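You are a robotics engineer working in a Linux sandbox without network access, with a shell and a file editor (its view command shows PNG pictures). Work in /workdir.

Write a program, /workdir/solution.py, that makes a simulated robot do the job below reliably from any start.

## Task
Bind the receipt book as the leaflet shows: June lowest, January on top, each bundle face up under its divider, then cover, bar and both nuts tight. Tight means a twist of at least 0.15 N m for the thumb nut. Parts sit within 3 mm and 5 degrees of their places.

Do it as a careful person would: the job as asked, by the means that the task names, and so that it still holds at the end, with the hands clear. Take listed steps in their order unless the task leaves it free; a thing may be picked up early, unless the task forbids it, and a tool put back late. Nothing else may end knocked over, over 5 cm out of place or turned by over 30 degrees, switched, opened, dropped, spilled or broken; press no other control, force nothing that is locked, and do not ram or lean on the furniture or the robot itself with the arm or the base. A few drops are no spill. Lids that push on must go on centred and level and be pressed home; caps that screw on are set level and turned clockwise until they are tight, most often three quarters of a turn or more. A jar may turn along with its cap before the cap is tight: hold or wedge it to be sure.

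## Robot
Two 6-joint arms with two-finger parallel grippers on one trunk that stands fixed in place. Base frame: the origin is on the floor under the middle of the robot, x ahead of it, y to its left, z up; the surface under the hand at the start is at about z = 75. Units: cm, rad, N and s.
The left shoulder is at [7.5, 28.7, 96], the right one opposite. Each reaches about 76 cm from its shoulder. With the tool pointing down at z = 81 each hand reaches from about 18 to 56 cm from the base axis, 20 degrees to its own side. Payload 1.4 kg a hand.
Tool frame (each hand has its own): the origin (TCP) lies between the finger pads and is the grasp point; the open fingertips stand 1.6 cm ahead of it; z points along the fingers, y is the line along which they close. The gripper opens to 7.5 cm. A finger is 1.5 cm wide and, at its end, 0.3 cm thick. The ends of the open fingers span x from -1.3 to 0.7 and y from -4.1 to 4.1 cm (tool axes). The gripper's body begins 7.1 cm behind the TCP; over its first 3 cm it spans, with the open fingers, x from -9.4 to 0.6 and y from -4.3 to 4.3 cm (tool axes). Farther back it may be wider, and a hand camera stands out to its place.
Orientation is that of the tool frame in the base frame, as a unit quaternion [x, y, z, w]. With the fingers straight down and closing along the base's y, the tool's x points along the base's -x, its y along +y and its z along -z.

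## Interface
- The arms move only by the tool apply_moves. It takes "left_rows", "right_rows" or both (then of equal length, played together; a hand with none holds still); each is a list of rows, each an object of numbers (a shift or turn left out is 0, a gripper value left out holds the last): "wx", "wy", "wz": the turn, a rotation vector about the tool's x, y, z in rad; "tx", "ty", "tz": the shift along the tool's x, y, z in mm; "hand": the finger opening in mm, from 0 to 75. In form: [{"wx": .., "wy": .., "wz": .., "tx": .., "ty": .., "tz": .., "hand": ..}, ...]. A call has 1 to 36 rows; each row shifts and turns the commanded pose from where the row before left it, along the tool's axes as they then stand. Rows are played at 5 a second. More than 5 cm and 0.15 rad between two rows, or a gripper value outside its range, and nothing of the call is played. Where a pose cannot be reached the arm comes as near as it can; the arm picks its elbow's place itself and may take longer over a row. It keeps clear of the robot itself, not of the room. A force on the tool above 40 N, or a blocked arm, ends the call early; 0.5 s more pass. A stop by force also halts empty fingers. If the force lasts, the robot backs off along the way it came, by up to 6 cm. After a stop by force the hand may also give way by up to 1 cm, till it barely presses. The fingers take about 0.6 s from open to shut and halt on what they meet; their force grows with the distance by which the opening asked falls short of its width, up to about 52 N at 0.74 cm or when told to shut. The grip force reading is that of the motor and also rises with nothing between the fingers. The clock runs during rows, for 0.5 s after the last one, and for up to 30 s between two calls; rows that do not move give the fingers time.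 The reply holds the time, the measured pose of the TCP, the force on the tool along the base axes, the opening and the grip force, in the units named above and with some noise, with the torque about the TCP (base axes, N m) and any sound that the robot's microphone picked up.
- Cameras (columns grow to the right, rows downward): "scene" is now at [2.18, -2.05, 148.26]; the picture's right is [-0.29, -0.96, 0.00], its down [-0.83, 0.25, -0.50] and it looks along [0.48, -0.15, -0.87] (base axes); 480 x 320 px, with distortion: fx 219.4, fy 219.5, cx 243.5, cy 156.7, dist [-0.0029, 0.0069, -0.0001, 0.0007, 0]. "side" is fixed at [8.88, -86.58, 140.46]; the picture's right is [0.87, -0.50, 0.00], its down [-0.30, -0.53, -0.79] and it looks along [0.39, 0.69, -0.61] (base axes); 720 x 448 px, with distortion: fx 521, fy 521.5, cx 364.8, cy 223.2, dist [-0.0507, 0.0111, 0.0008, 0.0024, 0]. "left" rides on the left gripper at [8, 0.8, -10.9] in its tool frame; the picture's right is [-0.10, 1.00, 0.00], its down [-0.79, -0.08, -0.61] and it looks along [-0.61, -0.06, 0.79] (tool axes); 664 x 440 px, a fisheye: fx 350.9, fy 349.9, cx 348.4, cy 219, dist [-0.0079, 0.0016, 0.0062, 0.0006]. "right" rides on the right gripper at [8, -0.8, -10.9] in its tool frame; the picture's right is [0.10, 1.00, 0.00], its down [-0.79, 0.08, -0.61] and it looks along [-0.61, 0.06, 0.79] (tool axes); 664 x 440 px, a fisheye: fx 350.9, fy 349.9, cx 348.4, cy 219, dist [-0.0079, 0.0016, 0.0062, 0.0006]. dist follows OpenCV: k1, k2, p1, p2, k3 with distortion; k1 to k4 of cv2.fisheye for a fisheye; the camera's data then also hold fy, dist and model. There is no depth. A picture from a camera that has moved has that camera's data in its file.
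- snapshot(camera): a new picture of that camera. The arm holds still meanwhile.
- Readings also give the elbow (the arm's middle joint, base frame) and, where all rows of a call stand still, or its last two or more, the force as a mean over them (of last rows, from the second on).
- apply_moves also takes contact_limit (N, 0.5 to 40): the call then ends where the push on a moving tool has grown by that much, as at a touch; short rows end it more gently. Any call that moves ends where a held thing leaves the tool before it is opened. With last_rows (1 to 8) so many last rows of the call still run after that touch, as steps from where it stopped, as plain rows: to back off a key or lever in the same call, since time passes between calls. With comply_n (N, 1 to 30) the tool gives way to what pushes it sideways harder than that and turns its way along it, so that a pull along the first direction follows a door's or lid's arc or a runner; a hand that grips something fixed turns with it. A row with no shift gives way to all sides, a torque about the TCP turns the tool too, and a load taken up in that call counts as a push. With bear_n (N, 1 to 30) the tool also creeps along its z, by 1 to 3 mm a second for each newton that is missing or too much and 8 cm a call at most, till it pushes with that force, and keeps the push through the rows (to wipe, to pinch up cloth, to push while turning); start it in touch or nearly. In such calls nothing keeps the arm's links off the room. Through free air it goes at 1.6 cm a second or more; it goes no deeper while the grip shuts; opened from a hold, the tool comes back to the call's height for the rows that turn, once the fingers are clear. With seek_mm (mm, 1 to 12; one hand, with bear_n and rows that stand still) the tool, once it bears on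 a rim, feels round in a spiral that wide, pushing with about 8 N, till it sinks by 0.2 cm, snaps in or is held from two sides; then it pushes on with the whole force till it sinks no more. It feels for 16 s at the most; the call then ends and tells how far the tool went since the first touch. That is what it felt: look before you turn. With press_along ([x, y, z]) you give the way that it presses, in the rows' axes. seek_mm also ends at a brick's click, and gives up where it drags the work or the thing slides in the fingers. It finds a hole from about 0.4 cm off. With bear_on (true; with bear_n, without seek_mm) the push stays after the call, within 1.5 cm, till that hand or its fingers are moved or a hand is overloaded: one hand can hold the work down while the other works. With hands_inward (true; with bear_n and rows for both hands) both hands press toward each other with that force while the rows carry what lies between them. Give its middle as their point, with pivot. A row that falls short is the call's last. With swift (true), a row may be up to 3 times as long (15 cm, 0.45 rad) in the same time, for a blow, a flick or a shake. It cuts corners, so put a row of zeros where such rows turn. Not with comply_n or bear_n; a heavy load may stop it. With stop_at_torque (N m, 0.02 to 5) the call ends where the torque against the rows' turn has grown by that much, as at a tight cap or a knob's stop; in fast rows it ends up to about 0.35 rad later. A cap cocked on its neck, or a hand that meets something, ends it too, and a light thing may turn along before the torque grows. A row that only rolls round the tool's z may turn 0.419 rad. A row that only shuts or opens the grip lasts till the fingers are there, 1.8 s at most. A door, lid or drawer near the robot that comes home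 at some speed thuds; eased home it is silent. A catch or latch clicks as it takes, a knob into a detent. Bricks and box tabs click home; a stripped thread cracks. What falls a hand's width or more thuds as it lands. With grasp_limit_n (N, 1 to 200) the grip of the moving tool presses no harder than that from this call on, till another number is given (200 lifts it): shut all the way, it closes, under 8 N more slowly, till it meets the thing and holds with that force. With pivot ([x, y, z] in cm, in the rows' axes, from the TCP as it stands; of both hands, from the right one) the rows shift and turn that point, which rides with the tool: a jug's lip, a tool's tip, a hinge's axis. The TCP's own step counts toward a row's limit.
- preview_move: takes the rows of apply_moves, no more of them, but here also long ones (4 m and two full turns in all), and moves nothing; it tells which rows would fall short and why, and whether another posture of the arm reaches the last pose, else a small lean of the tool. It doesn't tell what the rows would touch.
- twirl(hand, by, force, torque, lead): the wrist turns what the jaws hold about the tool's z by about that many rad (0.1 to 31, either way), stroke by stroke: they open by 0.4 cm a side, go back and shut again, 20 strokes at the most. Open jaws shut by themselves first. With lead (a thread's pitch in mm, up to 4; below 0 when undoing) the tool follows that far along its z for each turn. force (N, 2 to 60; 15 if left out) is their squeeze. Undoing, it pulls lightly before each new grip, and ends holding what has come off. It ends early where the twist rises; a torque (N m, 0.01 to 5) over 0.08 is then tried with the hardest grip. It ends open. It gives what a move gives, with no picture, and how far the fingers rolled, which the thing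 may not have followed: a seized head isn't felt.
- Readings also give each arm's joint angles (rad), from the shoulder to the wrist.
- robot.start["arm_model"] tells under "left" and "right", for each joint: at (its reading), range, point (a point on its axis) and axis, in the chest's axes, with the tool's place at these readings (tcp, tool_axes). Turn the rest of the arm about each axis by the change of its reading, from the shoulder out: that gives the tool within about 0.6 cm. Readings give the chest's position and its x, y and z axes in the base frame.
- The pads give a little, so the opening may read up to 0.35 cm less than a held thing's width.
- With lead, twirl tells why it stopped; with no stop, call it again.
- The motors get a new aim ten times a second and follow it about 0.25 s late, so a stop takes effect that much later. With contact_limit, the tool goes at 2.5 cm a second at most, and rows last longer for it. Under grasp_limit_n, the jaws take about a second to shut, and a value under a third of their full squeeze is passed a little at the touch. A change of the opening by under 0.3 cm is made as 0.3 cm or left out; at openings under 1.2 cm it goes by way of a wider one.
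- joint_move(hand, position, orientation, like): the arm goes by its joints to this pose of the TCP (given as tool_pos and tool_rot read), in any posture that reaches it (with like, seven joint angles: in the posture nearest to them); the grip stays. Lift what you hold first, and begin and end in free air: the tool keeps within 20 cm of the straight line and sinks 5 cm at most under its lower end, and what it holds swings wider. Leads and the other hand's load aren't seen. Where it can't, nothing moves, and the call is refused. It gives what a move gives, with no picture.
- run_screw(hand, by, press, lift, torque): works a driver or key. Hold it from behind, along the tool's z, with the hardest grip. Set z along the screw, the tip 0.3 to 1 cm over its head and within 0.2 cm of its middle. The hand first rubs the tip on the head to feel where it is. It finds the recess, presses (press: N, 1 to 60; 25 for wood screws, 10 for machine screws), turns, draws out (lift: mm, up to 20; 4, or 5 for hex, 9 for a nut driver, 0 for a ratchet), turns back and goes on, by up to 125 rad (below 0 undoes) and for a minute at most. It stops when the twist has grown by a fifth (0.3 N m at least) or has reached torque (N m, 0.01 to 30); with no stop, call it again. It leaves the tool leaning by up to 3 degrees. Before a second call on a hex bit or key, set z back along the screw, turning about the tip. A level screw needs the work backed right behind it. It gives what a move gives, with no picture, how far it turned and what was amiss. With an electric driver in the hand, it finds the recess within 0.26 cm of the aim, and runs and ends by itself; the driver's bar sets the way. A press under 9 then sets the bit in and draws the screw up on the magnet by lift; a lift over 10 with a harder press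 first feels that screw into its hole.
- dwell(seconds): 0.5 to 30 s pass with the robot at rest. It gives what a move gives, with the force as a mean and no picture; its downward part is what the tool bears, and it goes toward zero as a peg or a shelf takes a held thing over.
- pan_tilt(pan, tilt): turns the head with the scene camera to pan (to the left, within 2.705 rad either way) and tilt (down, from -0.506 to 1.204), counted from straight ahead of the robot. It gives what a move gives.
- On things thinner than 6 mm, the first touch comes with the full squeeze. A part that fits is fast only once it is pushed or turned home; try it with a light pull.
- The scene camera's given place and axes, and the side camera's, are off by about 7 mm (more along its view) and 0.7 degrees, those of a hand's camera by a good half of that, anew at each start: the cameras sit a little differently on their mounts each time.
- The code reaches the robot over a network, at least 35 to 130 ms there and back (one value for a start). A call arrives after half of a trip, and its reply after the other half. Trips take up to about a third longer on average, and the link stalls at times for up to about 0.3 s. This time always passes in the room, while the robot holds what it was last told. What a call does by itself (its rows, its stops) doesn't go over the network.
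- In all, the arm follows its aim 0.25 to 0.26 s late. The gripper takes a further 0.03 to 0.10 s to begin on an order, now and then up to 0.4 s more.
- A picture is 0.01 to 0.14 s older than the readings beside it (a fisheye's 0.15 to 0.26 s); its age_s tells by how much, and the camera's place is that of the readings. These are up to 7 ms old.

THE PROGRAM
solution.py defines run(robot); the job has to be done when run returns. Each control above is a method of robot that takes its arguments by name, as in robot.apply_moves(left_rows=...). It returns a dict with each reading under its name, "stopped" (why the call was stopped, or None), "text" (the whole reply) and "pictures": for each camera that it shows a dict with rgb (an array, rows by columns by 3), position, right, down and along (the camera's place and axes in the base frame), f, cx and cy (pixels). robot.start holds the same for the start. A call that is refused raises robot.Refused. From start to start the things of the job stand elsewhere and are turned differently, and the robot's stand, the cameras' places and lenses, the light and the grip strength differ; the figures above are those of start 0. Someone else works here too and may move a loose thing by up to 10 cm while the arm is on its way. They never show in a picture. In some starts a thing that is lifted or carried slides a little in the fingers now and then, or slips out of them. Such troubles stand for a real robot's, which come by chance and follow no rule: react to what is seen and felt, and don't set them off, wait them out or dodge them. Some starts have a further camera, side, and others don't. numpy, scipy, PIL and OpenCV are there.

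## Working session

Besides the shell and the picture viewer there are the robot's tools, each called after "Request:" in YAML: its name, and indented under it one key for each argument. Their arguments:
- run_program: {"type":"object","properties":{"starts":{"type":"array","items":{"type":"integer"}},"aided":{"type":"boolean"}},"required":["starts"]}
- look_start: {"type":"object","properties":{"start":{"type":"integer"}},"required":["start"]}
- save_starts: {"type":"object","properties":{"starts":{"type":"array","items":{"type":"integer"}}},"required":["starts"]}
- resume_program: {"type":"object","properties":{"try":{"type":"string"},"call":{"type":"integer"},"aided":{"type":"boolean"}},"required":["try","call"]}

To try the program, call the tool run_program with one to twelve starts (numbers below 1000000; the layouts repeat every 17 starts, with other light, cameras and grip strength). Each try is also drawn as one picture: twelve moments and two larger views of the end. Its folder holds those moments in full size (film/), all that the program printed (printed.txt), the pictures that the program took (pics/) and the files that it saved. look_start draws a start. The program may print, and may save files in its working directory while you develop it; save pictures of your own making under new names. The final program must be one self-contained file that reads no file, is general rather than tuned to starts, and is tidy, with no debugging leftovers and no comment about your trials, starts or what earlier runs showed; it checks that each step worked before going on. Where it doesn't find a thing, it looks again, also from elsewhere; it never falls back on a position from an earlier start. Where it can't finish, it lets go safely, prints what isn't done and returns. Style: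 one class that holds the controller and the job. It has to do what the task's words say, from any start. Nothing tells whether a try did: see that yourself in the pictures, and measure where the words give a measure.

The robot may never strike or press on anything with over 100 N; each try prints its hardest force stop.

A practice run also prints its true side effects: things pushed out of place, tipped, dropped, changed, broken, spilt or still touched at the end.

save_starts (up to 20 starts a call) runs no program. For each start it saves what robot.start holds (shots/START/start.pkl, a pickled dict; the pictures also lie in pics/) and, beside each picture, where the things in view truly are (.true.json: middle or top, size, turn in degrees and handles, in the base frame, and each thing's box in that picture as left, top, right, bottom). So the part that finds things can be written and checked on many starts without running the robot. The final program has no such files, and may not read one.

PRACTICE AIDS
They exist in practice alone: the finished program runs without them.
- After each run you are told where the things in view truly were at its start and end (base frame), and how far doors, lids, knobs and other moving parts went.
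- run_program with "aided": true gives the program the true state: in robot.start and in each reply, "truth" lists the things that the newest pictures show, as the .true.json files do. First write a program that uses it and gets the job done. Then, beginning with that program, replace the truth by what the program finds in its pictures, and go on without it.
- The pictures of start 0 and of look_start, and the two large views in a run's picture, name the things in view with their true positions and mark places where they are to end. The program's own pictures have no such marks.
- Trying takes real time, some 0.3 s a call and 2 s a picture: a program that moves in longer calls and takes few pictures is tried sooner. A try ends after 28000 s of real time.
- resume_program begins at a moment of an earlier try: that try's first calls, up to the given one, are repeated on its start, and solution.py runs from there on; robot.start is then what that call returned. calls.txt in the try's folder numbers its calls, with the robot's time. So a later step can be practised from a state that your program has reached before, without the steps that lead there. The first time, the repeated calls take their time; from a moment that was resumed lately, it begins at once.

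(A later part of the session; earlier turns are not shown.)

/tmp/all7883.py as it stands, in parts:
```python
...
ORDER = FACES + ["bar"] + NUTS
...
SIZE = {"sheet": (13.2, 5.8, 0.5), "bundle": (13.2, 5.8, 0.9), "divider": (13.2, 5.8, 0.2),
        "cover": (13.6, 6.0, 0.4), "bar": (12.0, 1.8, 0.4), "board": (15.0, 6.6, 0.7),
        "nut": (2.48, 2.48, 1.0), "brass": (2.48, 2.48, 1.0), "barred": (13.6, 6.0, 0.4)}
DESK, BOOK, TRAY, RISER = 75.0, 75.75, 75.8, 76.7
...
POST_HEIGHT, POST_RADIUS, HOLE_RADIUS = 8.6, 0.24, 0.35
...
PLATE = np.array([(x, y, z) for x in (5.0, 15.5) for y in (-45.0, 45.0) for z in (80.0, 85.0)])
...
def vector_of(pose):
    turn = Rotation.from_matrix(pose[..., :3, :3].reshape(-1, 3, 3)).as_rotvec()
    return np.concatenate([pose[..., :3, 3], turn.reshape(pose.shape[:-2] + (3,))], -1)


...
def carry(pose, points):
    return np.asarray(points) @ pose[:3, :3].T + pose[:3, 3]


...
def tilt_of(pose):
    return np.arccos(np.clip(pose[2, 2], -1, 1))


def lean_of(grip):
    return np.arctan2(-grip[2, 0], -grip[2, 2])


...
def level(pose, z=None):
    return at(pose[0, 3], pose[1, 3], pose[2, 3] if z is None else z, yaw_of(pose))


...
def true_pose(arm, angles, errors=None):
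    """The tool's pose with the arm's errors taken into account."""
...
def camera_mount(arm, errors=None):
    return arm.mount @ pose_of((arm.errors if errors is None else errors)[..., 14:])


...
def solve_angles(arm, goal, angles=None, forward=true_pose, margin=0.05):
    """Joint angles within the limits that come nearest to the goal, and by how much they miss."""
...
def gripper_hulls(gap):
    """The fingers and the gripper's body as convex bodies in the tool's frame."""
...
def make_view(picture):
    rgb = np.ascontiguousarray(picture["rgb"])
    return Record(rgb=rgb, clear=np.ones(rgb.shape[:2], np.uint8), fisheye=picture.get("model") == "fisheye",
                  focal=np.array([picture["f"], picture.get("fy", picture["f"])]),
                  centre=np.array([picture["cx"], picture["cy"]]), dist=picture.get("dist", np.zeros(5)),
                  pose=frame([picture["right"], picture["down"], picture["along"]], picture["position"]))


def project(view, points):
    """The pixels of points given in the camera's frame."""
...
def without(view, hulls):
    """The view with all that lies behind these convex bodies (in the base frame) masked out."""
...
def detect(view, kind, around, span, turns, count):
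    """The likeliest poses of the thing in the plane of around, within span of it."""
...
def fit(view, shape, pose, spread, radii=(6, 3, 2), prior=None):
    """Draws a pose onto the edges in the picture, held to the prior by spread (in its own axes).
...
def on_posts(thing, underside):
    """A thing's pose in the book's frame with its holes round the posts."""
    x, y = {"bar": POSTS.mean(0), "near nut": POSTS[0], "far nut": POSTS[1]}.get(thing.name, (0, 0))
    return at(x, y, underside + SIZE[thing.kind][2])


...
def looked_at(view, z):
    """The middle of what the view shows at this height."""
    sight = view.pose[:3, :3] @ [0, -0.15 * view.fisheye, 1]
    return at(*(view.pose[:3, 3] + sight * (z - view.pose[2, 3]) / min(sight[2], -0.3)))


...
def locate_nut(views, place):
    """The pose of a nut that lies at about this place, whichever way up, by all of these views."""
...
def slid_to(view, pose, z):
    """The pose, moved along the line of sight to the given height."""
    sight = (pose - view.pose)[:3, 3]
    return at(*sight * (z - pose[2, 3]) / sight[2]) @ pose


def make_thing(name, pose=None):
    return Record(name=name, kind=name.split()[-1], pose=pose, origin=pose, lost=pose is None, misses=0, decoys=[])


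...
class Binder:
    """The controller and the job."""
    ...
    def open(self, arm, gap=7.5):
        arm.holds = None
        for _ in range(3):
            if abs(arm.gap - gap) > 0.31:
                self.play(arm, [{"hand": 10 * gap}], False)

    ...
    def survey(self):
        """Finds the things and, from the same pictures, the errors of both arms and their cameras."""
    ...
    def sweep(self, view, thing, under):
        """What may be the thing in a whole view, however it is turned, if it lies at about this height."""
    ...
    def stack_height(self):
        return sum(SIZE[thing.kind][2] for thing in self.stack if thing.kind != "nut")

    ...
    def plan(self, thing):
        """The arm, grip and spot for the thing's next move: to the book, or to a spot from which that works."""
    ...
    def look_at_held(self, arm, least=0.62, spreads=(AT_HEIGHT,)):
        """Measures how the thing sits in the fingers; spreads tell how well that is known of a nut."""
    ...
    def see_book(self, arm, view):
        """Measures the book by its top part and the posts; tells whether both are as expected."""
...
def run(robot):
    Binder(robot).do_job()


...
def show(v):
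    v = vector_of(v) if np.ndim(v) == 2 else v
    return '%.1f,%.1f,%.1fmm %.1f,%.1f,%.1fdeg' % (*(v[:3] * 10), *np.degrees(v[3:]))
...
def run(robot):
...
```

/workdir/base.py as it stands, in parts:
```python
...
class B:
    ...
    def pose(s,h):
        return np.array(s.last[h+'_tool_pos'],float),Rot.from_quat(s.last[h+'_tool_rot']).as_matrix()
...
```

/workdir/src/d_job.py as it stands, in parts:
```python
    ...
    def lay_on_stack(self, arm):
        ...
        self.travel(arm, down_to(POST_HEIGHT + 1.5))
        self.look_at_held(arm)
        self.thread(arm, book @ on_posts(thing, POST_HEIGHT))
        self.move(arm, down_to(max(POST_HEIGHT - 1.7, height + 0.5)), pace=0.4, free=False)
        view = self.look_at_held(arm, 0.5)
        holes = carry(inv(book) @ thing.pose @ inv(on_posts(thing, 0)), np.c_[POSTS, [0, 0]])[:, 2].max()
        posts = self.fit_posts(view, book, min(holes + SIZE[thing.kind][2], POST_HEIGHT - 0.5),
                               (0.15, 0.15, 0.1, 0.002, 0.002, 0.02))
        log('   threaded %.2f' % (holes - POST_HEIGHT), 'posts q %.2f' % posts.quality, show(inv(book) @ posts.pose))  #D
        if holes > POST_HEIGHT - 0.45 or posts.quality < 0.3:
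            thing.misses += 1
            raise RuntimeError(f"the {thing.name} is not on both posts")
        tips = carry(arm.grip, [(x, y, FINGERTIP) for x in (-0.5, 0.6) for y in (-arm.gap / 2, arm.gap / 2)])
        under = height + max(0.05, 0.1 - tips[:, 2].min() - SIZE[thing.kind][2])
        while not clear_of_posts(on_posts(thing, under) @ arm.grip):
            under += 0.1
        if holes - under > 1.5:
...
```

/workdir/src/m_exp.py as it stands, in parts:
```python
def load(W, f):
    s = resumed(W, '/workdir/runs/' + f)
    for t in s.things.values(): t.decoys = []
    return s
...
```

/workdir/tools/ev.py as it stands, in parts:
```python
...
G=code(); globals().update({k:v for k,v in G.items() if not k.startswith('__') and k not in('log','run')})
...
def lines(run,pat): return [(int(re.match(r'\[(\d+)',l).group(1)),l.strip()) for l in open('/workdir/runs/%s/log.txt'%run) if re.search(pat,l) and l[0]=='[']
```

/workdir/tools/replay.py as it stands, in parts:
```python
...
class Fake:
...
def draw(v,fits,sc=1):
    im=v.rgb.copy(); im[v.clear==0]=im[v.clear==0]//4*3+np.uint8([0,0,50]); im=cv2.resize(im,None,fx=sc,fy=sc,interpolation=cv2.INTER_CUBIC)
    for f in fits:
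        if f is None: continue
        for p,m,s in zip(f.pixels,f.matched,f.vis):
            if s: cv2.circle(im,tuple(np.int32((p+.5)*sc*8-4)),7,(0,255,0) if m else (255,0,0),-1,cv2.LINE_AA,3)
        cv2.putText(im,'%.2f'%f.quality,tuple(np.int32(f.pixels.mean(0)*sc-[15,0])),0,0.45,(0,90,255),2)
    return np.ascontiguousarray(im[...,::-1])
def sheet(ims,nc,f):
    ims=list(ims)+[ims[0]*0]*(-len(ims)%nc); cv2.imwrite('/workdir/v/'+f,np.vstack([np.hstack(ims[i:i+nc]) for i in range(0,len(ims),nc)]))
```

```bash
cd /workdir && cat runs/021_start103/pics/126_right.json; echo; cat tools/x9.py; cat tools/u4.py; nproc; python -c "import mujoco" 2>&1 | tail -1
```

```text
{"position": [40.45, -17.71, 95.81], "right": [-0.0985, 0.9951, 0.012], "down": [0.6049, 0.0503, 0.7947], "along": [0.7901, 0.0855, -0.6068], "f": 350.9, "cx": 348.4, "cy": 219.0, "fy": 349.9, "dist": [-0.0079, 0.0016, 0.0062, 0.0006], "model": "fisheye", "age_s": 0.255}
from ev import *
for r in sorted(glob.glob('/workdir/runs/01[89]_*')):
    rec=pickle.load(open(r+'/rec.pkl','rb'))[1]; run=os.path.basename(r)
    f=[]
    for n,l in lines(run,'hover|shut'):
        k0=n-1 if 'hover' in l else n-3
        for k,kw,e in rec[k0-4:k0+1]:
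            if k=='apply_moves': f.append(norm(e[('left' if 'left_rows' in kw else 'right')+'_force']))
    if f: print(run[4:],np.percentile(f,[50,99,100]).round(1),end='; ')
print()
from multiprocessing import Pool
def one(a):
    run,n,name=a; v=view_at(run,n); F=_F[run][0]
    col=[c for c,m in COL.items() if m in name][0]
    q=[q for q in F.rec[n-1][2]['truth'] if col in q['name'] and 'bundle' in q['name']]
    if not q: return None
    q=q[0]; st=pickle.load(open(sorted(glob.glob(F.run+'/state/*'))[0],'rb')); Gg=st['things']['board'].pose@inv(conv(F.start['truth'])['board'])
    out=[]
    for s in (1,-1):
        P=Gg@at(*q['centre'],np.radians(q['yaw']+90))@pose_of([0,0,0,s*np.radians(q['tilt']),0,0])@at(z=.45)
        f=locate(v,'bundle',P,1.5,LOOSE,0.3)
        if f: out.append('%d q%.2f s%.2f w%.2f like %.2f'%(s,f.quality,f.seen,f.worst,likeness(v,f.pose,name)))
    return '%s %d cam %s %s'%(name,n,(v.pose[:3,3]-P[:3,3]).round(),out) if out else None
run='020_start16'; F=Fake('/workdir/runs/'+run)
jobs=[(run,k+1,'June bundle') for k in sorted(F.files) if 73<k<110]+[(run,k+1,'January bundle') for k in sorted(F.files) if 809<k<845]
for r in Pool(2).map(one,jobs):
    if r: print(r)
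from ev import *
import time
from multiprocessing import Pool
def one(s):
    st=pickle.load(open(sorted(glob.glob('/workdir/runs/011_start7/state/*'))[0],'rb')); F=Fake('/workdir/runs/011_start7')
    import json
    T={}
    for f in glob.glob('/workdir/shots/%d/pics/*.true.json'%s):
        d=json.load(open(f)); T.update(conv(d if isinstance(d,list) else d.get('things',d)))
    b=Binder(F); out=[]; t0=time.time()
    for n in ['board']+ORDER:
        k=n.split()[-1]; P=T.get('nut' if k=='nut' else n)
        if n=='near nut' or P is None: P=level(T['board']@at(11,38),76.8)
        b.things[n]=Record(name=n,kind=k,pose=P,misses=0,decoys=[])
    for n in ORDER:
        t=b.things[n]; k=t.kind
        while 1:
            try: arm,g,spot=b.plan(t)
            except LookupError: out.append('XX '); break
            sh=(g@at(z=FINGERTIP))[0,3]
            out.append('%s%.0f%s%s'%(arm.side[0],np.degrees(np.arcsin(g[0,2])),"'" if abs(sh)>.1 else '',('>' if spot[2,3]-SIZE[k][2]>76 else '_') if spot is not None else ' '))
            if n in FACES and abs(t.pose[2,3]-SIZE[k][2]-RISER)<.3 and all(apart(t.pose,q)>3 for q in b.free_spots): b.free_spots.append(level(t.pose,RISER))
            t.pose=spot if spot is not None else b.things['board'].pose
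            if spot is None: break
        if k=='nut':
            arm,g,a,e=b.way_to_turn(T['board']@on_posts(t,7.6)); out.append('(%s%.0f %.1f %.1f) '%(arm.side[0],np.degrees(lean_of(g)),a,e))
    return '%2d %s %.0fs'%(s,''.join(out),time.time()-t0)
for r in Pool(4).map(one,(0,1,2,3,5,7,8,9,11,13,16)): print(r)
2
```

```bash
cd /workdir
cat > tools/fr.py <<'E'
"""offline views for runs of the final build: b=binder(run); v=pic(b,run,n)"""
from ev import *
import json
def pics(run): return sorted((int(os.path.basename(f).split('_')[0]),f) for f in glob.glob('/workdir/runs/%s/pics/*.png'%run) if not os.path.basename(f).startswith('000'))
def pic(b,run,n,gap=7.5):
    f=dict(pics(run))[n]; arm=b.arms['right' in f]; v=make_view(dict(json.load(open(f[:-3]+'json')),rgb=cv2.imread(f)[...,::-1].copy()))
    a=solve_angles(arm,v.pose@inv(arm.mount),None,read_pose,-.01)[0]; arm.angles=a; arm.gap=gap; T=true_pose(arm,a)
    v.arm,v.angles,v.pose,v.tool,v.gap=arm,a,T@camera_mount(arm),T,gap
    return without(v,[carry(T,h) for h in gripper_hulls(gap)]+[PLATE])
def binder(run):
    b=Binder(Record(start=pickle.load(open('/workdir/shots/%s/start.pkl'%run.split('start')[1],'rb')))); f='/workdir/runs/%s/survey.pkl'%run
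    if not os.path.exists(f):
        it=iter(pics(run)); b.move=b.open=b.make_room=lambda *a,**k:None; b.look=lambda arm:pic(b,run,next(it)[0])
        G['LOG']=sys.stdout; G['W']=Record(n=0,t=0,truth={}); G['checkpoint']=lambda *a:None
        b.survey(); pickle.dump((b.arms,b.things),open(f,'wb'))
    b.arms,b.things=pickle.load(open(f,'rb')); return b
if __name__=='__main__':
    from multiprocessing import Pool
    def one(r): binder(r)
    Pool(2).map(one,sys.argv[1:])
E
cd tools && time python fr.py 021_start103 021_start105 021_start107 021_start110 2>&1 | grep -v errors
```

```text
[0 0] missing ['cover', 'bar', 'far nut', 'near nut']
[0 0] missing ['cover', 'bar', 'far nut', 'near nut']
[0 0] missing ['cover', 'bar', 'far nut', 'near nut']
[0 0] missing ['cover', 'bar', 'far nut', 'near nut']
real	1m20.568s
user	2m25.638s
sys	0m1.390s
```

```bash
cd /workdir/tools && cat > y1.py <<'E'
from fr import *
G['LOG']=sys.stdout; G['W']=Record(n=0,t=0,truth={},rec=[(0,0,{})])
run='021_start103'; b=binder(run); arm=b.arms[1]; ims=[]
v=pic(b,run,70); b.see_book(arm,v)
b.stack=[b.things['June bundle']]
v=pic(b,run,110); b.see_book(arm,v); ims.append(draw(v,b.dbg))
t=b.things['June divider']; _,grip,_=b.plan(t); print(np.degrees(lean_of(grip))); arm.holds,arm.grip,b.g0=t,grip,grip
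book=b.things['board'].pose
for n in (126,142,157,169):
    v=pic(b,run,n,5.8); b.look=lambda arm:v
    b.look_at_held(arm); print(n,'in book',show(inv(book@on_posts(t,POST_HEIGHT))@t.pose)); ims.append(draw(v,[b.dbg,fit(v,'posts',book,[.001]*6)]))
v=pic(b,run,181); b.see_book(arm,v); ims.append(draw(v,b.dbg))
sheet(ims,2,'a.png')
E
python y1.py; sed -n 118,176p ../runs/021_start103/calls.txt | awk '{printf "%s:%s%s ",$1,$2,substr($4,1,1)}'
```

```text
[0 0]    book right top q 0.92 w 0.88 posts q 0.77 w 0.60 top-in-book 0.6,-0.8,-1.7mm -0.5,-0.9,-0.5deg | 504.4,-175.6,757.4mm -0.0,-0.0,-0.4deg
[0 0]    book right top q 0.92 w 0.83 posts q 0.70 w 0.45 top-in-book -2.4,-0.4,11.9mm -0.4,0.5,-0.2deg | 507.3,-175.5,757.1mm -0.0,0.0,-0.1deg
11.999999999999998
[0 0]    held 0.3,0.3,3.8mm 0.1,-0.5,0.1deg gap 5.8 q 0.88 w 0.64
126 in book 0.5,0.9,19.4mm 0.1,-1.0,0.2deg
[0 0]    held 0.6,0.4,5.1mm 2.3,-0.1,0.1deg gap 5.8 q 0.87 w 0.57
142 in book 1.0,-1.1,12.4mm 2.2,0.7,0.0deg
[0 0]    held 0.6,0.3,6.1mm 4.5,0.4,0.1deg gap 5.8 q 0.85 w 0.36
157 in book 1.3,-2.0,15.1mm 2.5,0.4,0.0deg
[0 0]    held 0.4,0.2,8.3mm 9.3,0.6,0.1deg gap 5.8 q 0.85 w 0.50
169 in book -0.4,1.2,11.5mm 4.7,0.9,0.2deg
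[0 0]    book right top q 0.67 w 0.00 posts q 0.88 w 0.75 top-in-book 0.4,0.1,9.5mm -0.2,-0.2,0.2deg | 506.0,-177.1,757.7mm -0.0,-0.0,-0.7deg
118:175.8a 119:179.3a 120:180.7a 121:181.5a 122:181.6s 123:182.6a 124:183.6a 125:184.6a 126:185.6a 127:186.7a 128:187.7a 129:188.7a 130:189.7a 131:192.0a 132:194.2a 133:197.8a 134:199.1a 135:199.9a 136:200.0s 137:201.0a 138:202.0a 139:203.0a 140:204.1a 141:206.3a 142:208.5a 143:212.1a 144:213.4a 145:214.2a 146:214.3s 147:215.3a 148:216.3a 149:217.3a 150:218.3a 151:222.1a 152:222.9a 153:224.1a 154:225.7a 155:226.8a 156:227.6a 157:227.7s 158:232.3a 159:233.1a 160:233.2s 161:238.4a 162:239.1a 163:239.2s 164:245.0a 165:245.8a 166:245.9s 167:251.7a 168:252.5a 169:252.5s 170:258.8a 171:259.6a 172:259.6s 173:266.1a 174:266.8a 175:266.9s 176:273.2a 
```

View /workdir/v/a.png

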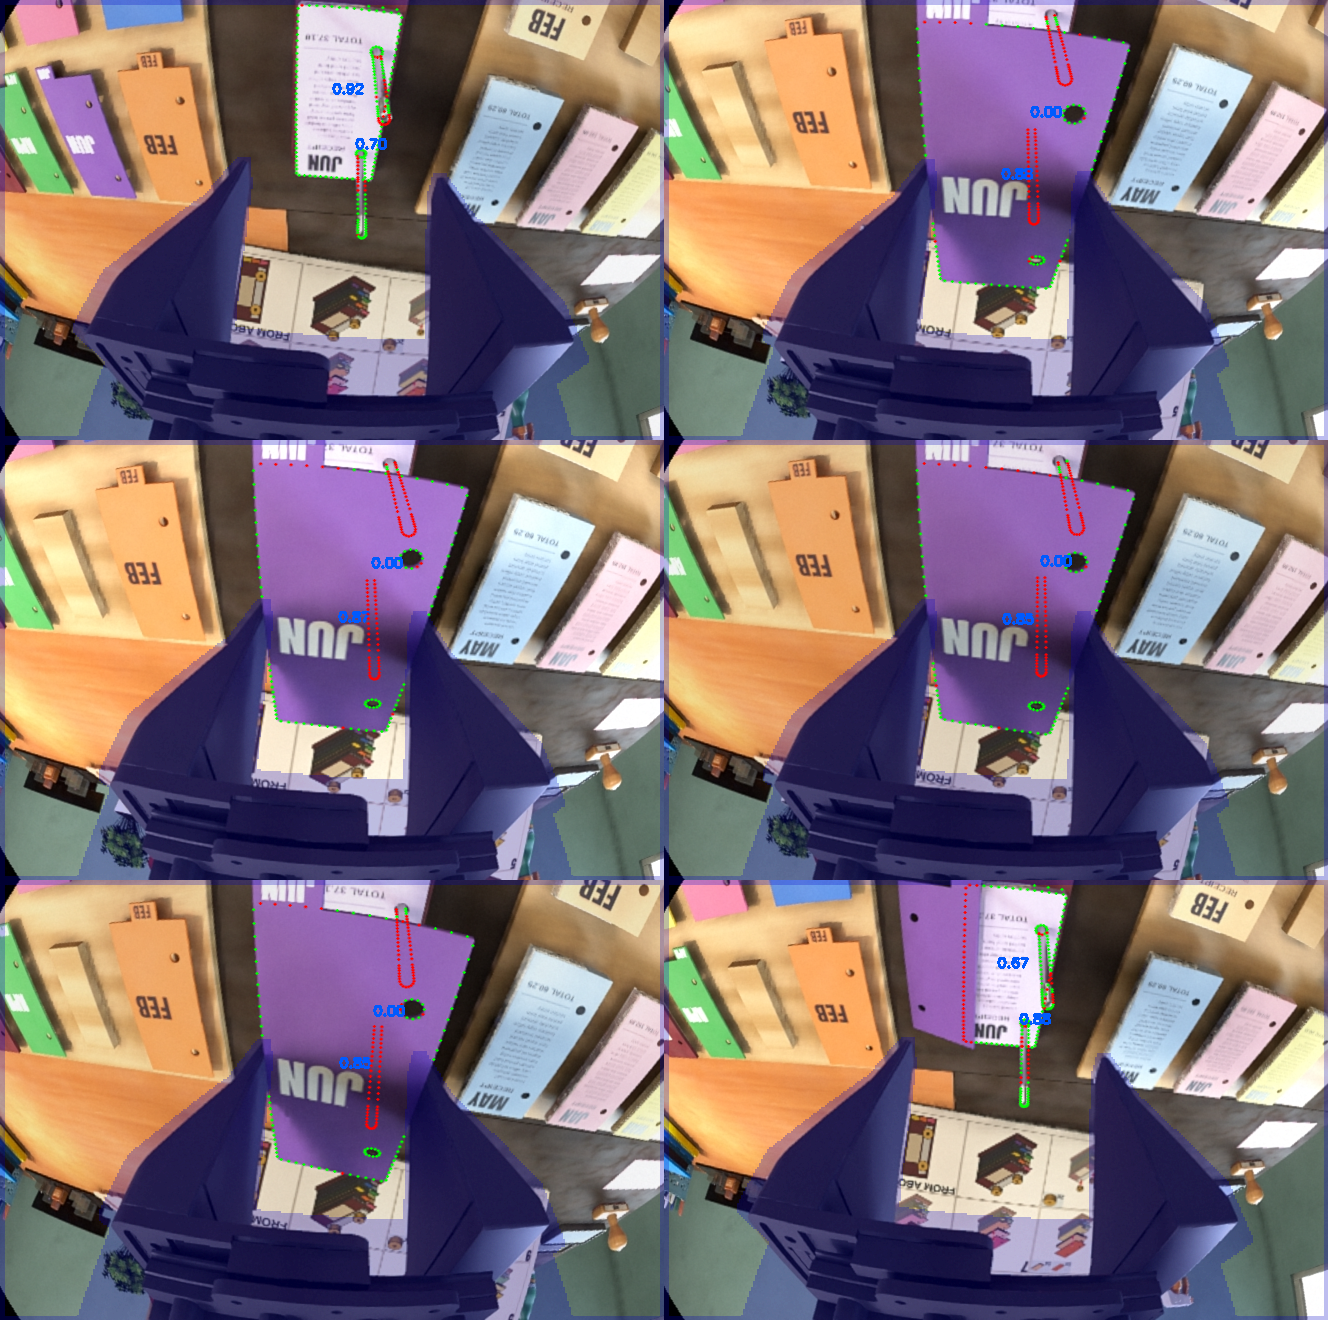

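```bash
cd /workdir/tools && cat > y2.py <<'E'
from ev import *
import collections
C=collections.Counter(); rows=[]
for r in sorted(glob.glob('/workdir/runs/019_*')+glob.glob('/workdir/runs/020_*')):
    run=os.path.basename(r); seq=[]; book=None
    for n,l in lines(run,r'book (left|right)|hover|stirred|threaded|== .*lean|TROUBLE'):
        if 'book ' in l and 'top q' in l: book=l
        elif '==' in l: seq=[]; name=l.split('==')[1]
        elif 'hover' in l: seq.append('h')
        elif 'stirred' in l: seq.append('s')
        elif 'threaded' in l or ('TROUBLE' in l and seq and 'nut' not in name):
            k=''.join(seq)+('!' if 'TROUBLE' in l else ''); C[k]+=1
            if len(seq)>2: print(run,n,name,k,book[book.index('top q'):book.index('|')])
            seq=[]
print(C)
print(Fake('/workdir/runs/020_start0').start['truth'][0])
for r in sorted(glob.glob('/workdir/runs/020_*')):
    EV=[e for e in pickle.load(open(r+'/ev.pkl','rb')) if e['ev']=='book' and len(e['stack'])<14]
    for side in('left','right'):
        E=[e for e in EV if e['side']==side]
        if len(E)<5: continue
        h=lambda e:sum(SIZE[n.split()[-1]][2] for n in e['stack'])
        a=np.array([vector_of(inv(e['truth']['board'])@e['book'])[[0,1,2,5]] for e in E])*[10,10,10,57]
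        t=np.array([vector_of(inv(e['truth']['board'])@slid_to(Record(pose=e['pose']),level(e['top']),BOOK+h(e)))[[0,1,2,5]] for e in E])*[10,10,10,57]
        print(os.path.basename(r),side,len(E),'posts sd',a.std(0),'top sd',t.std(0),'mean sd',((a+t)/2).std(0),'bias',(t-a).mean(0))
E
python y2.py
```

```text
019_start36 257  April bundle left lean 16 hssh top q 0.87 w 0.71 posts q 0.85 w 0.70 top-in-book -0.7,-1.4,23.0mm 0.1,-0.1,0.0deg 
019_start36 355  March bundle left lean 16 hssh top q 0.83 w 0.58 posts q 0.88 w 0.75 top-in-book -0.9,-0.7,34.4mm -0.3,0.1,0.0deg 
019_start36 399  March divider right lean 12 hssh top q 0.87 w 0.67 posts q 0.73 w 0.65 top-in-book -0.8,-0.9,43.9mm 0.3,0.3,-0.2deg 
019_start37 203  May bundle right lean 16 hssh top q 0.77 w 0.50 posts q 0.75 w 0.75 top-in-book -2.2,-0.6,16.1mm -0.0,1.5,0.3deg 
019_start44 164  May bundle right lean 12 hssh top q 0.76 w 0.50 posts q 0.88 w 0.75 top-in-book -2.5,-0.8,13.9mm 0.1,0.2,0.1deg 
019_start45 168  May bundle right lean 12 hssh top q 0.86 w 0.71 posts q 0.78 w 0.75 top-in-book -0.6,-0.7,13.1mm -0.2,0.7,0.7deg 
019_start45 250  April bundle right lean 16 hssh top q 0.88 w 0.71 posts q 0.77 w 0.60 top-in-book -1.0,-0.1,23.5mm -0.1,0.1,-0.2deg 
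019_start45 350  March bundle right lean 12 hssh top q 0.85 w 0.64 posts q 0.77 w 0.60 top-in-book -1.2,-0.5,35.2mm 0.0,0.2,0.1deg 
019_start45 440  February bundle right lean 12 hssh top q 0.86 w 0.64 posts q 0.95 w 0.95 top-in-book -0.2,-0.3,45.7mm 0.0,0.2,-0.3deg 
019_start45 480  February divider right lean 12 hssh top q 0.89 w 0.75 posts q 0.72 w 0.60 top-in-book -2.6,-1.0,55.0mm 0.3,-0.1,0.7deg 
019_start52 134  June divider right lean 12 hssh top q 0.89 w 0.75 posts q 0.77 w 0.60 top-in-book -1.5,-0.5,13.0mm -0.2,1.1,0.1deg 
019_start52 182  May bundle right lean 16 hssh top q 0.70 w 0.33 posts q 0.75 w 0.60 top-in-book -0.5,-0.5,13.3mm -0.0,1.0,0.1deg 
019_start52 256  April bundle right lean 12 hssh top q 0.81 w 0.71 posts q 0.82 w 0.80 top-in-book -0.7,-0.4,23.0mm -0.2,0.2,-0.1deg 
019_start52 356  March bundle right lean 16 hssh top q 0.84 w 0.64 posts q 0.70 w 0.65 top-in-book -0.6,-0.0,35.3mm -0.5,0.9,0.2deg 
019_start67 141  June divider right lean 20 hssh top q 0.92 w 0.83 posts q 0.78 w 0.55 top-in-book -2.0,-1.2,12.0mm -0.3,0.6,-0.6deg 
019_start67 506  January divider right lean 20 hssh top q 0.91 w 0.75 posts q 0.90 w 0.90 top-in-book -1.1,-1.1,66.2mm 0.3,0.3,-0.4deg 
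019_start67 551  cover right lean 20 hsshss top q 0.78 w 0.53 posts q 0.82 w 0.80 top-in-book -1.5,-0.2,67.8mm 0.1,0.1,-0.2deg 
019_start68 503  January bundle right lean 12 hssh top q 0.88 w 0.71 posts q 0.82 w 0.70 top-in-book -0.4,-0.7,56.5mm -0.0,0.4,0.3deg 
019_start68 607  bar right lean 16 hssh top q 0.78 w 0.42 posts q 0.78 w 0.55 top-in-book -0.0,-0.1,69.8mm 0.1,-0.3,0.1deg 
020_start0 556  June bundle right lean 20 hssh top q 0.89 w 0.87 posts q 0.68 w 0.50 top-in-book 0.1,-0.1,-1.0mm -0.3,-0.7,-0.4deg 
020_start0 707  May bundle right lean 16 hssh top q 0.80 w 0.74 posts q 0.68 w 0.60 top-in-book -2.2,0.1,15.6mm 0.1,2.4,0.3deg 
020_start0 1324  bar right lean 20 hss top q 0.86 w 0.67 posts q 0.70 w 0.65 top-in-book 2.1,-0.5,69.0mm 0.3,-0.2,-0.4deg 
020_start1 952  January bundle right lean 12 hssh top q 0.80 w 0.50 posts q 0.85 w 0.80 top-in-book -0.8,0.0,56.8mm 0.2,0.4,-0.1deg 
020_start13 251  May divider right lean 12 hsshssh top q 0.87 w 0.75 posts q 0.75 w 0.70 top-in-book -1.1,-1.7,23.1mm -0.3,0.6,-0.3deg 
020_start13 346  April divider right lean 12 hssh top q 0.91 w 0.83 posts q 0.65 w 0.45 top-in-book -0.7,-1.5,33.8mm -0.1,0.3,0.1deg 
020_start2 329  April bundle left lean 16 hssh top q 0.83 w 0.71 posts q 0.72 w 0.60 top-in-book -1.2,0.0,23.2mm -0.4,0.6,-1.0deg 
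020_start3 736  January bundle right lean 12 hssh top q 0.69 w 0.25 posts q 0.93 w 0.90 top-in-book -0.8,-0.6,57.8mm 0.2,1.2,-0.3deg 
Counter({'h': 261, 'hssh': 24, 'hs': 4, 'hsshss': 1, 'hss': 1, 'hsshssh': 1})
{'name': 'posted back board', 'centre': [50.5, -12.0, 79.7], 'size': [6.6, 15.0, 9.3], 'yaw': -90.0, 'tilt': 0, 'foot_top_z': [75.0, 84.3]}
020_start0 right 24 posts sd [0.7  0.44 0.22 0.21] top sd [ 0.84  0.39 25.29  0.18] mean sd [ 0.65  0.3  12.66  0.15] bias [ 0.24 -0.21 41.8   0.04]
020_start1 right 26 posts sd [0.39 0.31 0.18 0.18] top sd [ 0.54  0.22 19.21  0.19] mean sd [0.38 0.22 9.59 0.14] bias [ 0.66 -0.19 38.5   0.01]
020_start11 right 21 posts sd [0.48 0.28 0.17 0.25] top sd [ 0.64  0.55 21.05  0.29] mean sd [ 0.43  0.38 10.5   0.25] bias [ 0.22 -0.68 37.61 -0.1 ]
020_start13 left 12 posts sd [0.34 0.32 0.18 0.18] top sd [ 0.61  0.84 19.32  0.18] mean sd [0.42 0.55 9.69 0.15] bias [ 0.49 -0.24 32.16 -0.19]
020_start13 right 18 posts sd [0.52 0.29 0.29 0.31] top sd [ 0.62  0.79 19.31  0.3 ] mean sd [0.52 0.51 9.61 0.27] bias [ 0.87 -0.39 44.47 -0.03]
020_start16 left 16 posts sd [0.85 0.38 0.17 0.09] top sd [ 1.26  0.63 15.46  0.18] mean sd [1.03 0.49 7.76 0.09] bias [-0.05 -0.33 25.74 -0.18]
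020_start16 right 5 posts sd [0.55 0.19 0.04 0.19] top sd [ 0.64  0.48 12.97  0.22] mean sd [0.54 0.3  6.5  0.17] bias [ 0.33 -0.54 16.11 -0.03]
020_start2 left 11 posts sd [0.47 0.59 0.17 0.4 ] top sd [ 0.99  0.37 16.24  0.61] mean sd [0.68 0.43 8.16 0.49] bias [ 0.71 -0.43 35.67 -0.29]
020_start2 right 15 posts sd [0.39 0.38 0.19 0.24] top sd [ 0.71  0.32 20.29  0.4 ] mean sd [ 0.47  0.24 10.17  0.29] bias [ 0.36 -0.64 37.63 -0.17]
020_start3 right 21 posts sd [0.3  0.28 0.19 0.23] top sd [ 0.65  0.33 21.39  0.25] mean sd [ 0.37  0.27 10.68  0.18] bias [ 0.65 -0.27 40.33 -0.03]
020_start39 right 22 posts sd [0.33 0.24 0.24 0.16] top sd [ 0.54  0.38 20.07  0.2 ] mean sd [ 0.34  0.29 10.03  0.14] bias [ 0.54 -0.4  41.18  0.04]
020_start43 left 13 posts sd [0.26 0.18 0.27 0.16] top sd [ 0.62  0.21 20.42  0.17] mean sd [ 0.41  0.14 10.19  0.14] bias [ 0.53 -0.26 29.4  -0.02]
020_start43 right 18 posts sd [0.36 0.36 0.21 0.11] top sd [ 0.53  0.51 20.09  0.12] mean sd [ 0.41  0.38 10.    0.09] bias [ 0.75 -0.11 53.44  0.02]
020_start46 right 20 posts sd [0.48 0.37 0.18 0.16] top sd [ 0.73  0.48 21.35  0.28] mean sd [ 0.51  0.39 10.67  0.19] bias [ 0.5  -0.31 37.6   0.14]
020_start58 left 6 posts sd [1.02 0.2  0.18 0.47] top sd [0.58 0.65 4.02 0.17] mean sd [0.76 0.42 1.94 0.3 ] bias [ 0.17 -0.71  8.89 -0.14]
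020_start8 left 10 posts sd [0.21 0.18 0.17 0.09] top sd [ 0.53  0.4  16.19  0.18] mean sd [0.29 0.25 8.11 0.1 ] bias [ 0.53 -0.37 26.28 -0.12]
020_start8 right 11 posts sd [0.26 0.2  0.19 0.1 ] top sd [ 0.57  0.45 15.15  0.13] mean sd [0.33 0.3  7.57 0.1 ] bias [ 0.29 -0.57 25.58 -0.09]
```

```bash
cd /workdir/tools && cat > y3.py <<'E'
from fr import *
import collections
G['LOG']=sys.stdout; G['W']=Record(n=0,t=0,truth={},rec=[(0,0,{})])
run='021_start110'; b=binder(run); arm=b.arms[0]; ims=[]
b.stack=[b.things.setdefault(n,make_thing(n)) for n in ORDER[:-2]]; t=b.things['far nut']=make_thing('far nut')
print(show(b.things['board'].pose))
for n,f in pics(run):
    if n<653: continue
    v=pic(b,run,n); out=[]
    for under in (TRAY,BOOK+b.stack_height()):
        out+=['%s t%.0f q%.2f'%(f.pose[:3,3].round(1),np.degrees(tilt_of(f.pose)),f.quality) for f in b.sweep(v,t,under)]
    g=detect(v,'brass',looked_at(v,TRAY+1),20,[0.],5)
    print(n,looked_at(v,TRAY)[:2,3].round(),out,[(q.pose[:2,3].round().tolist(),round(float(q.score),2)) for q in g[:3]])
    if n in(656,659,662,679,685,688,691,695): 
        p=project(v,carry(inv(v.pose),[49,34 if n>670 else 40,76.8])).astype(int); im=cv2.copyMakeBorder(v.rgb[...,::-1],400,400,400,400,0); ims.append(cv2.resize(im[p[1]+320:p[1]+480,p[0]+320:p[0]+480],None,fx=2,fy=2))
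sheet(ims,4,'a.png')
C=collections.Counter()
for r in sorted(glob.glob('/workdir/runs/019_*')+glob.glob('/workdir/runs/020_*')):
    seq=None
    for n,l in lines(os.path.basename(r),r'tip q|hover|stirred|== |TROUBLE|END'):
        if 'tip q' in l: seq=''
        elif seq is None: pass
        elif 'hover' in l: seq+='h'
        elif 'stirred' in l: seq+='s'
        else: C[seq+'!'*('TROUBLE' in l)]+=1; seq=None
print(C)
E
python y3.py
```

```text
408.1,34.0,756.8mm -0.3,0.0,0.1deg
653 [36. 39.] ['[50.3 43.6 76.7] t0 q0.89', '[32.2 42.4 76.8] t0 q0.88'] [([49.0, 43.0], 1.27), ([32.0, 42.0], 1.0), ([39.0, 34.0], 0.36)]
656 [47.  3.] ['[64.   1.6 77. ] t93 q0.64'] [([35.0, 1.0], 0.81), ([64.0, 1.0], 0.58), ([56.0, -1.0], 0.53)]
659 [53. 44.] ['[50.2 43.5 76.7] t0 q0.90'] [([50.0, 43.0], 1.22), ([69.0, 47.0], 0.43), ([46.0, 28.0], 0.3)]
662 [52. 45.] ['[50.2 43.3 76.8] t0 q0.89'] [([49.0, 43.0], 0.83), ([70.0, 48.0], 0.38), ([70.0, 31.0], 0.25)]
679 [53. 22.] ['[46.9  8.6 84.2] t137 q0.63'] [([48.0, 32.0], 1.04), ([68.0, 11.0], 0.56), ([46.0, 30.0], 0.42)]
682 [53.  2.] [] [([67.0, 12.0], 0.59), ([72.0, 11.0], 0.58), ([69.0, -3.0], 0.52)]
685 [56.  6.] ['[70.5 -0.8 77.3] t94 q0.74'] [([70.0, -1.0], 0.73), ([53.0, -1.0], 0.53), ([63.0, 1.0], 0.52)]
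688 [53.  8.] [] [([68.0, 12.0], 0.62), ([64.0, 1.0], 0.56), ([46.0, 22.0], 0.54)]
691 [58.  3.] ['[71.1  0.5 76.7] t90 q0.65'] [([71.0, 0.0], 0.77), ([46.0, 22.0], 0.55), ([64.0, 1.0], 0.53)]
695 [64.  6.] ['[73.4 -7.5 76.7] t78 q0.67'] [([73.0, -7.0], 0.76), ([67.0, 12.0], 0.64), ([79.0, 23.0], 0.57)]Traceback (most recent call last):
  File "/workdir/tools/y3.py", line 15, in <module>
    p=project(v,carry(inv(v.pose),[49,34 if n>670 else 40,76.8])).astype(int); im=cv2.copyMakeBorder(v.rgb[...,::-1],400,400,400,400,0); ims.append(cv2.resize(im[p[1]+320:p[1]+480,p[0]+320:p[0]+480],None,fx=2,fy=2))
                                                                                                                                                    ~~~~~~~~~~^^^^^^^^^^^^^^^^^^^^^^^^^^^^^^^^^^^^^^^^^^^^^^^^^^^^^^^^
cv2.error: OpenCV(4.12.0) /io/opencv/modules/imgproc/src/resize.cpp:4208: error: (-215:Assertion failed) !ssize.empty() in function 'resize'
```

View /workdir/v/a.png

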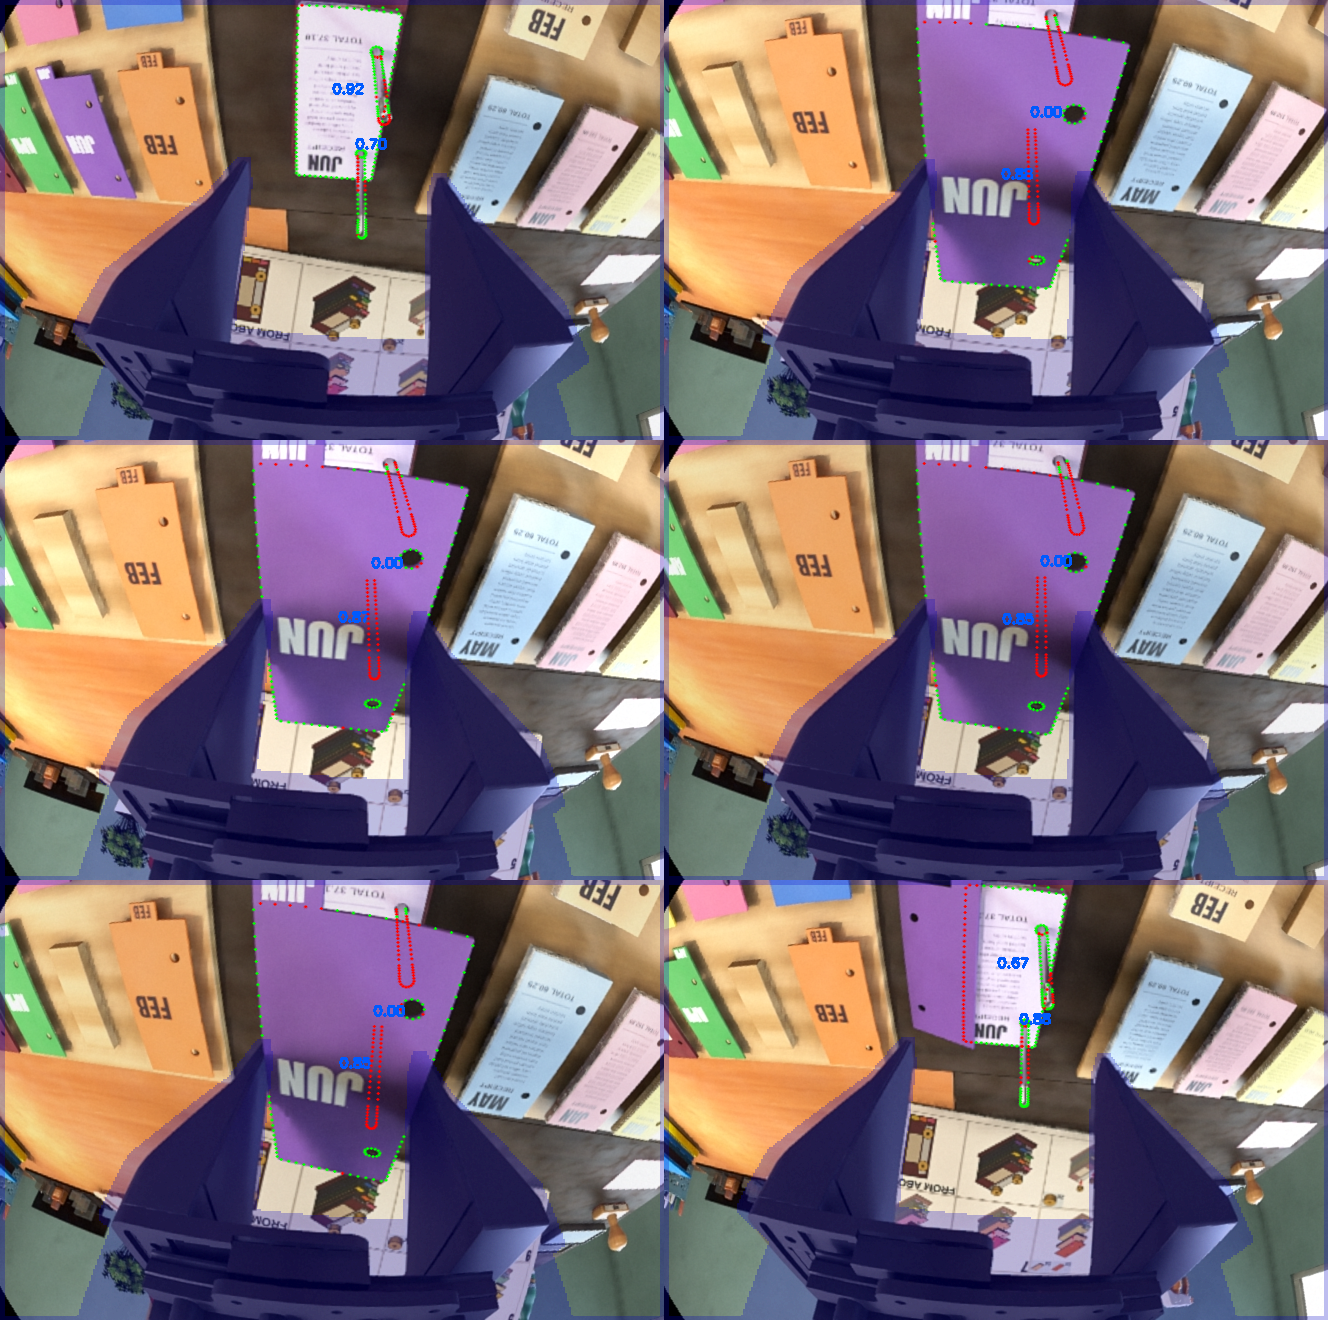

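```bash
cd /workdir/tools && cat > y3.py <<'E'
from fr import *
import collections
run='021_start110'; b=binder(run); v=pic(b,run,679)
p=project(v,carry(inv(v.pose),[48,32,76.8])).astype(int); cv2.imwrite('/workdir/v/b.png',cv2.resize(v.rgb[p[1]-50:p[1]+40,p[0]-60:p[0]+60,::-1],None,fx=4,fy=4,interpolation=cv2.INTER_CUBIC))
g=detect(v,'brass',looked_at(v,TRAY+1),20,[0.],5)[0]
for z in (76.8,77.7):
    f=locate_nut([v],slid_to(v,g.pose,z)); print(z,f and (f.pose[:3,3],np.degrees(tilt_of(f.pose)),f.quality))
C=collections.Counter()
for r in sorted(glob.glob('/workdir/runs/019_*')+glob.glob('/workdir/runs/020_*')):
    seq=None
    for n,l in lines(os.path.basename(r),r'tip q|hover|stirred|== |TROUBLE|END'):
        if 'tip q' in l: seq=''
        elif seq is None: pass
        elif 'hover' in l: seq+='h'
        elif 'stirred' in l: seq+='s'
        else: C[seq+'!'*('TROUBLE' in l)]+=1; seq=None
print(C)
E
python y3.py; cd ..; ls runs/021_start105/pics | grep png | awk -F_ '$1>640' | tr '\n' ' '
```

```text
76.8 None
77.7 None
Counter({'h': 18, 'hssh': 4, 'hs': 2, 'h!': 1, 'hsshss': 1, 'hss': 1, '!': 1, 'hss!': 1})
1002_left.png 1005_left.png 1009_left.png 1012_left.png 1029_left.png 1032_left.png 1035_left.png 1038_left.png 1041_left.png 1044_left.png 1066_left.png 1069_left.png 1072_left.png 1075_left.png 1096_left.png 1099_left.png 1102_left.png 1105_left.png 1117_left.png 1128_right.png 1131_right.png 1241_right.png 1244_right.png 644_right.png 650_right.png 653_right.png 656_right.png 672_right.png 675_right.png 678_right.png 691_right.png 699_right.png 706_right.png 710_left.png 713_left.png 716_left.png 742_right.png 745_right.png 757_right.png 773_right.png 789_right.png 792_right.png 795_right.png 808_right.png 815_right.png 830_right.png 833_right.png 836_right.png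 849_right.png 864_right.png 869_right.png 887_right.png 890_right.png 
```

View /workdir/v/b.png

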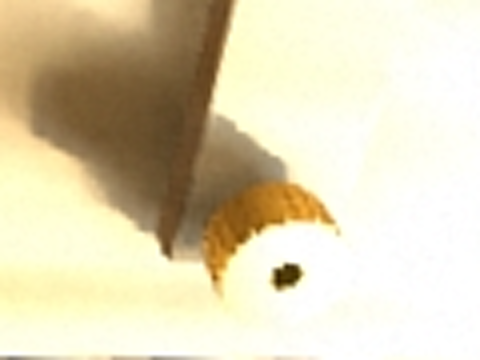

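```bash
cd /workdir && python - <<'E'
import cv2,numpy as np
ims=[]
for n in (757,773,808,815,849,864,869,887):
    im=cv2.imread('runs/021_start105/pics/%d_right.png'%n)[110:290,250:430]; im=cv2.resize(im,None,fx=1.6,fy=1.6,interpolation=cv2.INTER_CUBIC); cv2.putText(im,str(n),(4,18),0,.6,(0,255,255),2); ims.append(im)
cv2.imwrite('v/b.png',np.vstack([np.hstack(ims[:4]),np.hstack(ims[4:])]))
E
```

```text
(no output)
```

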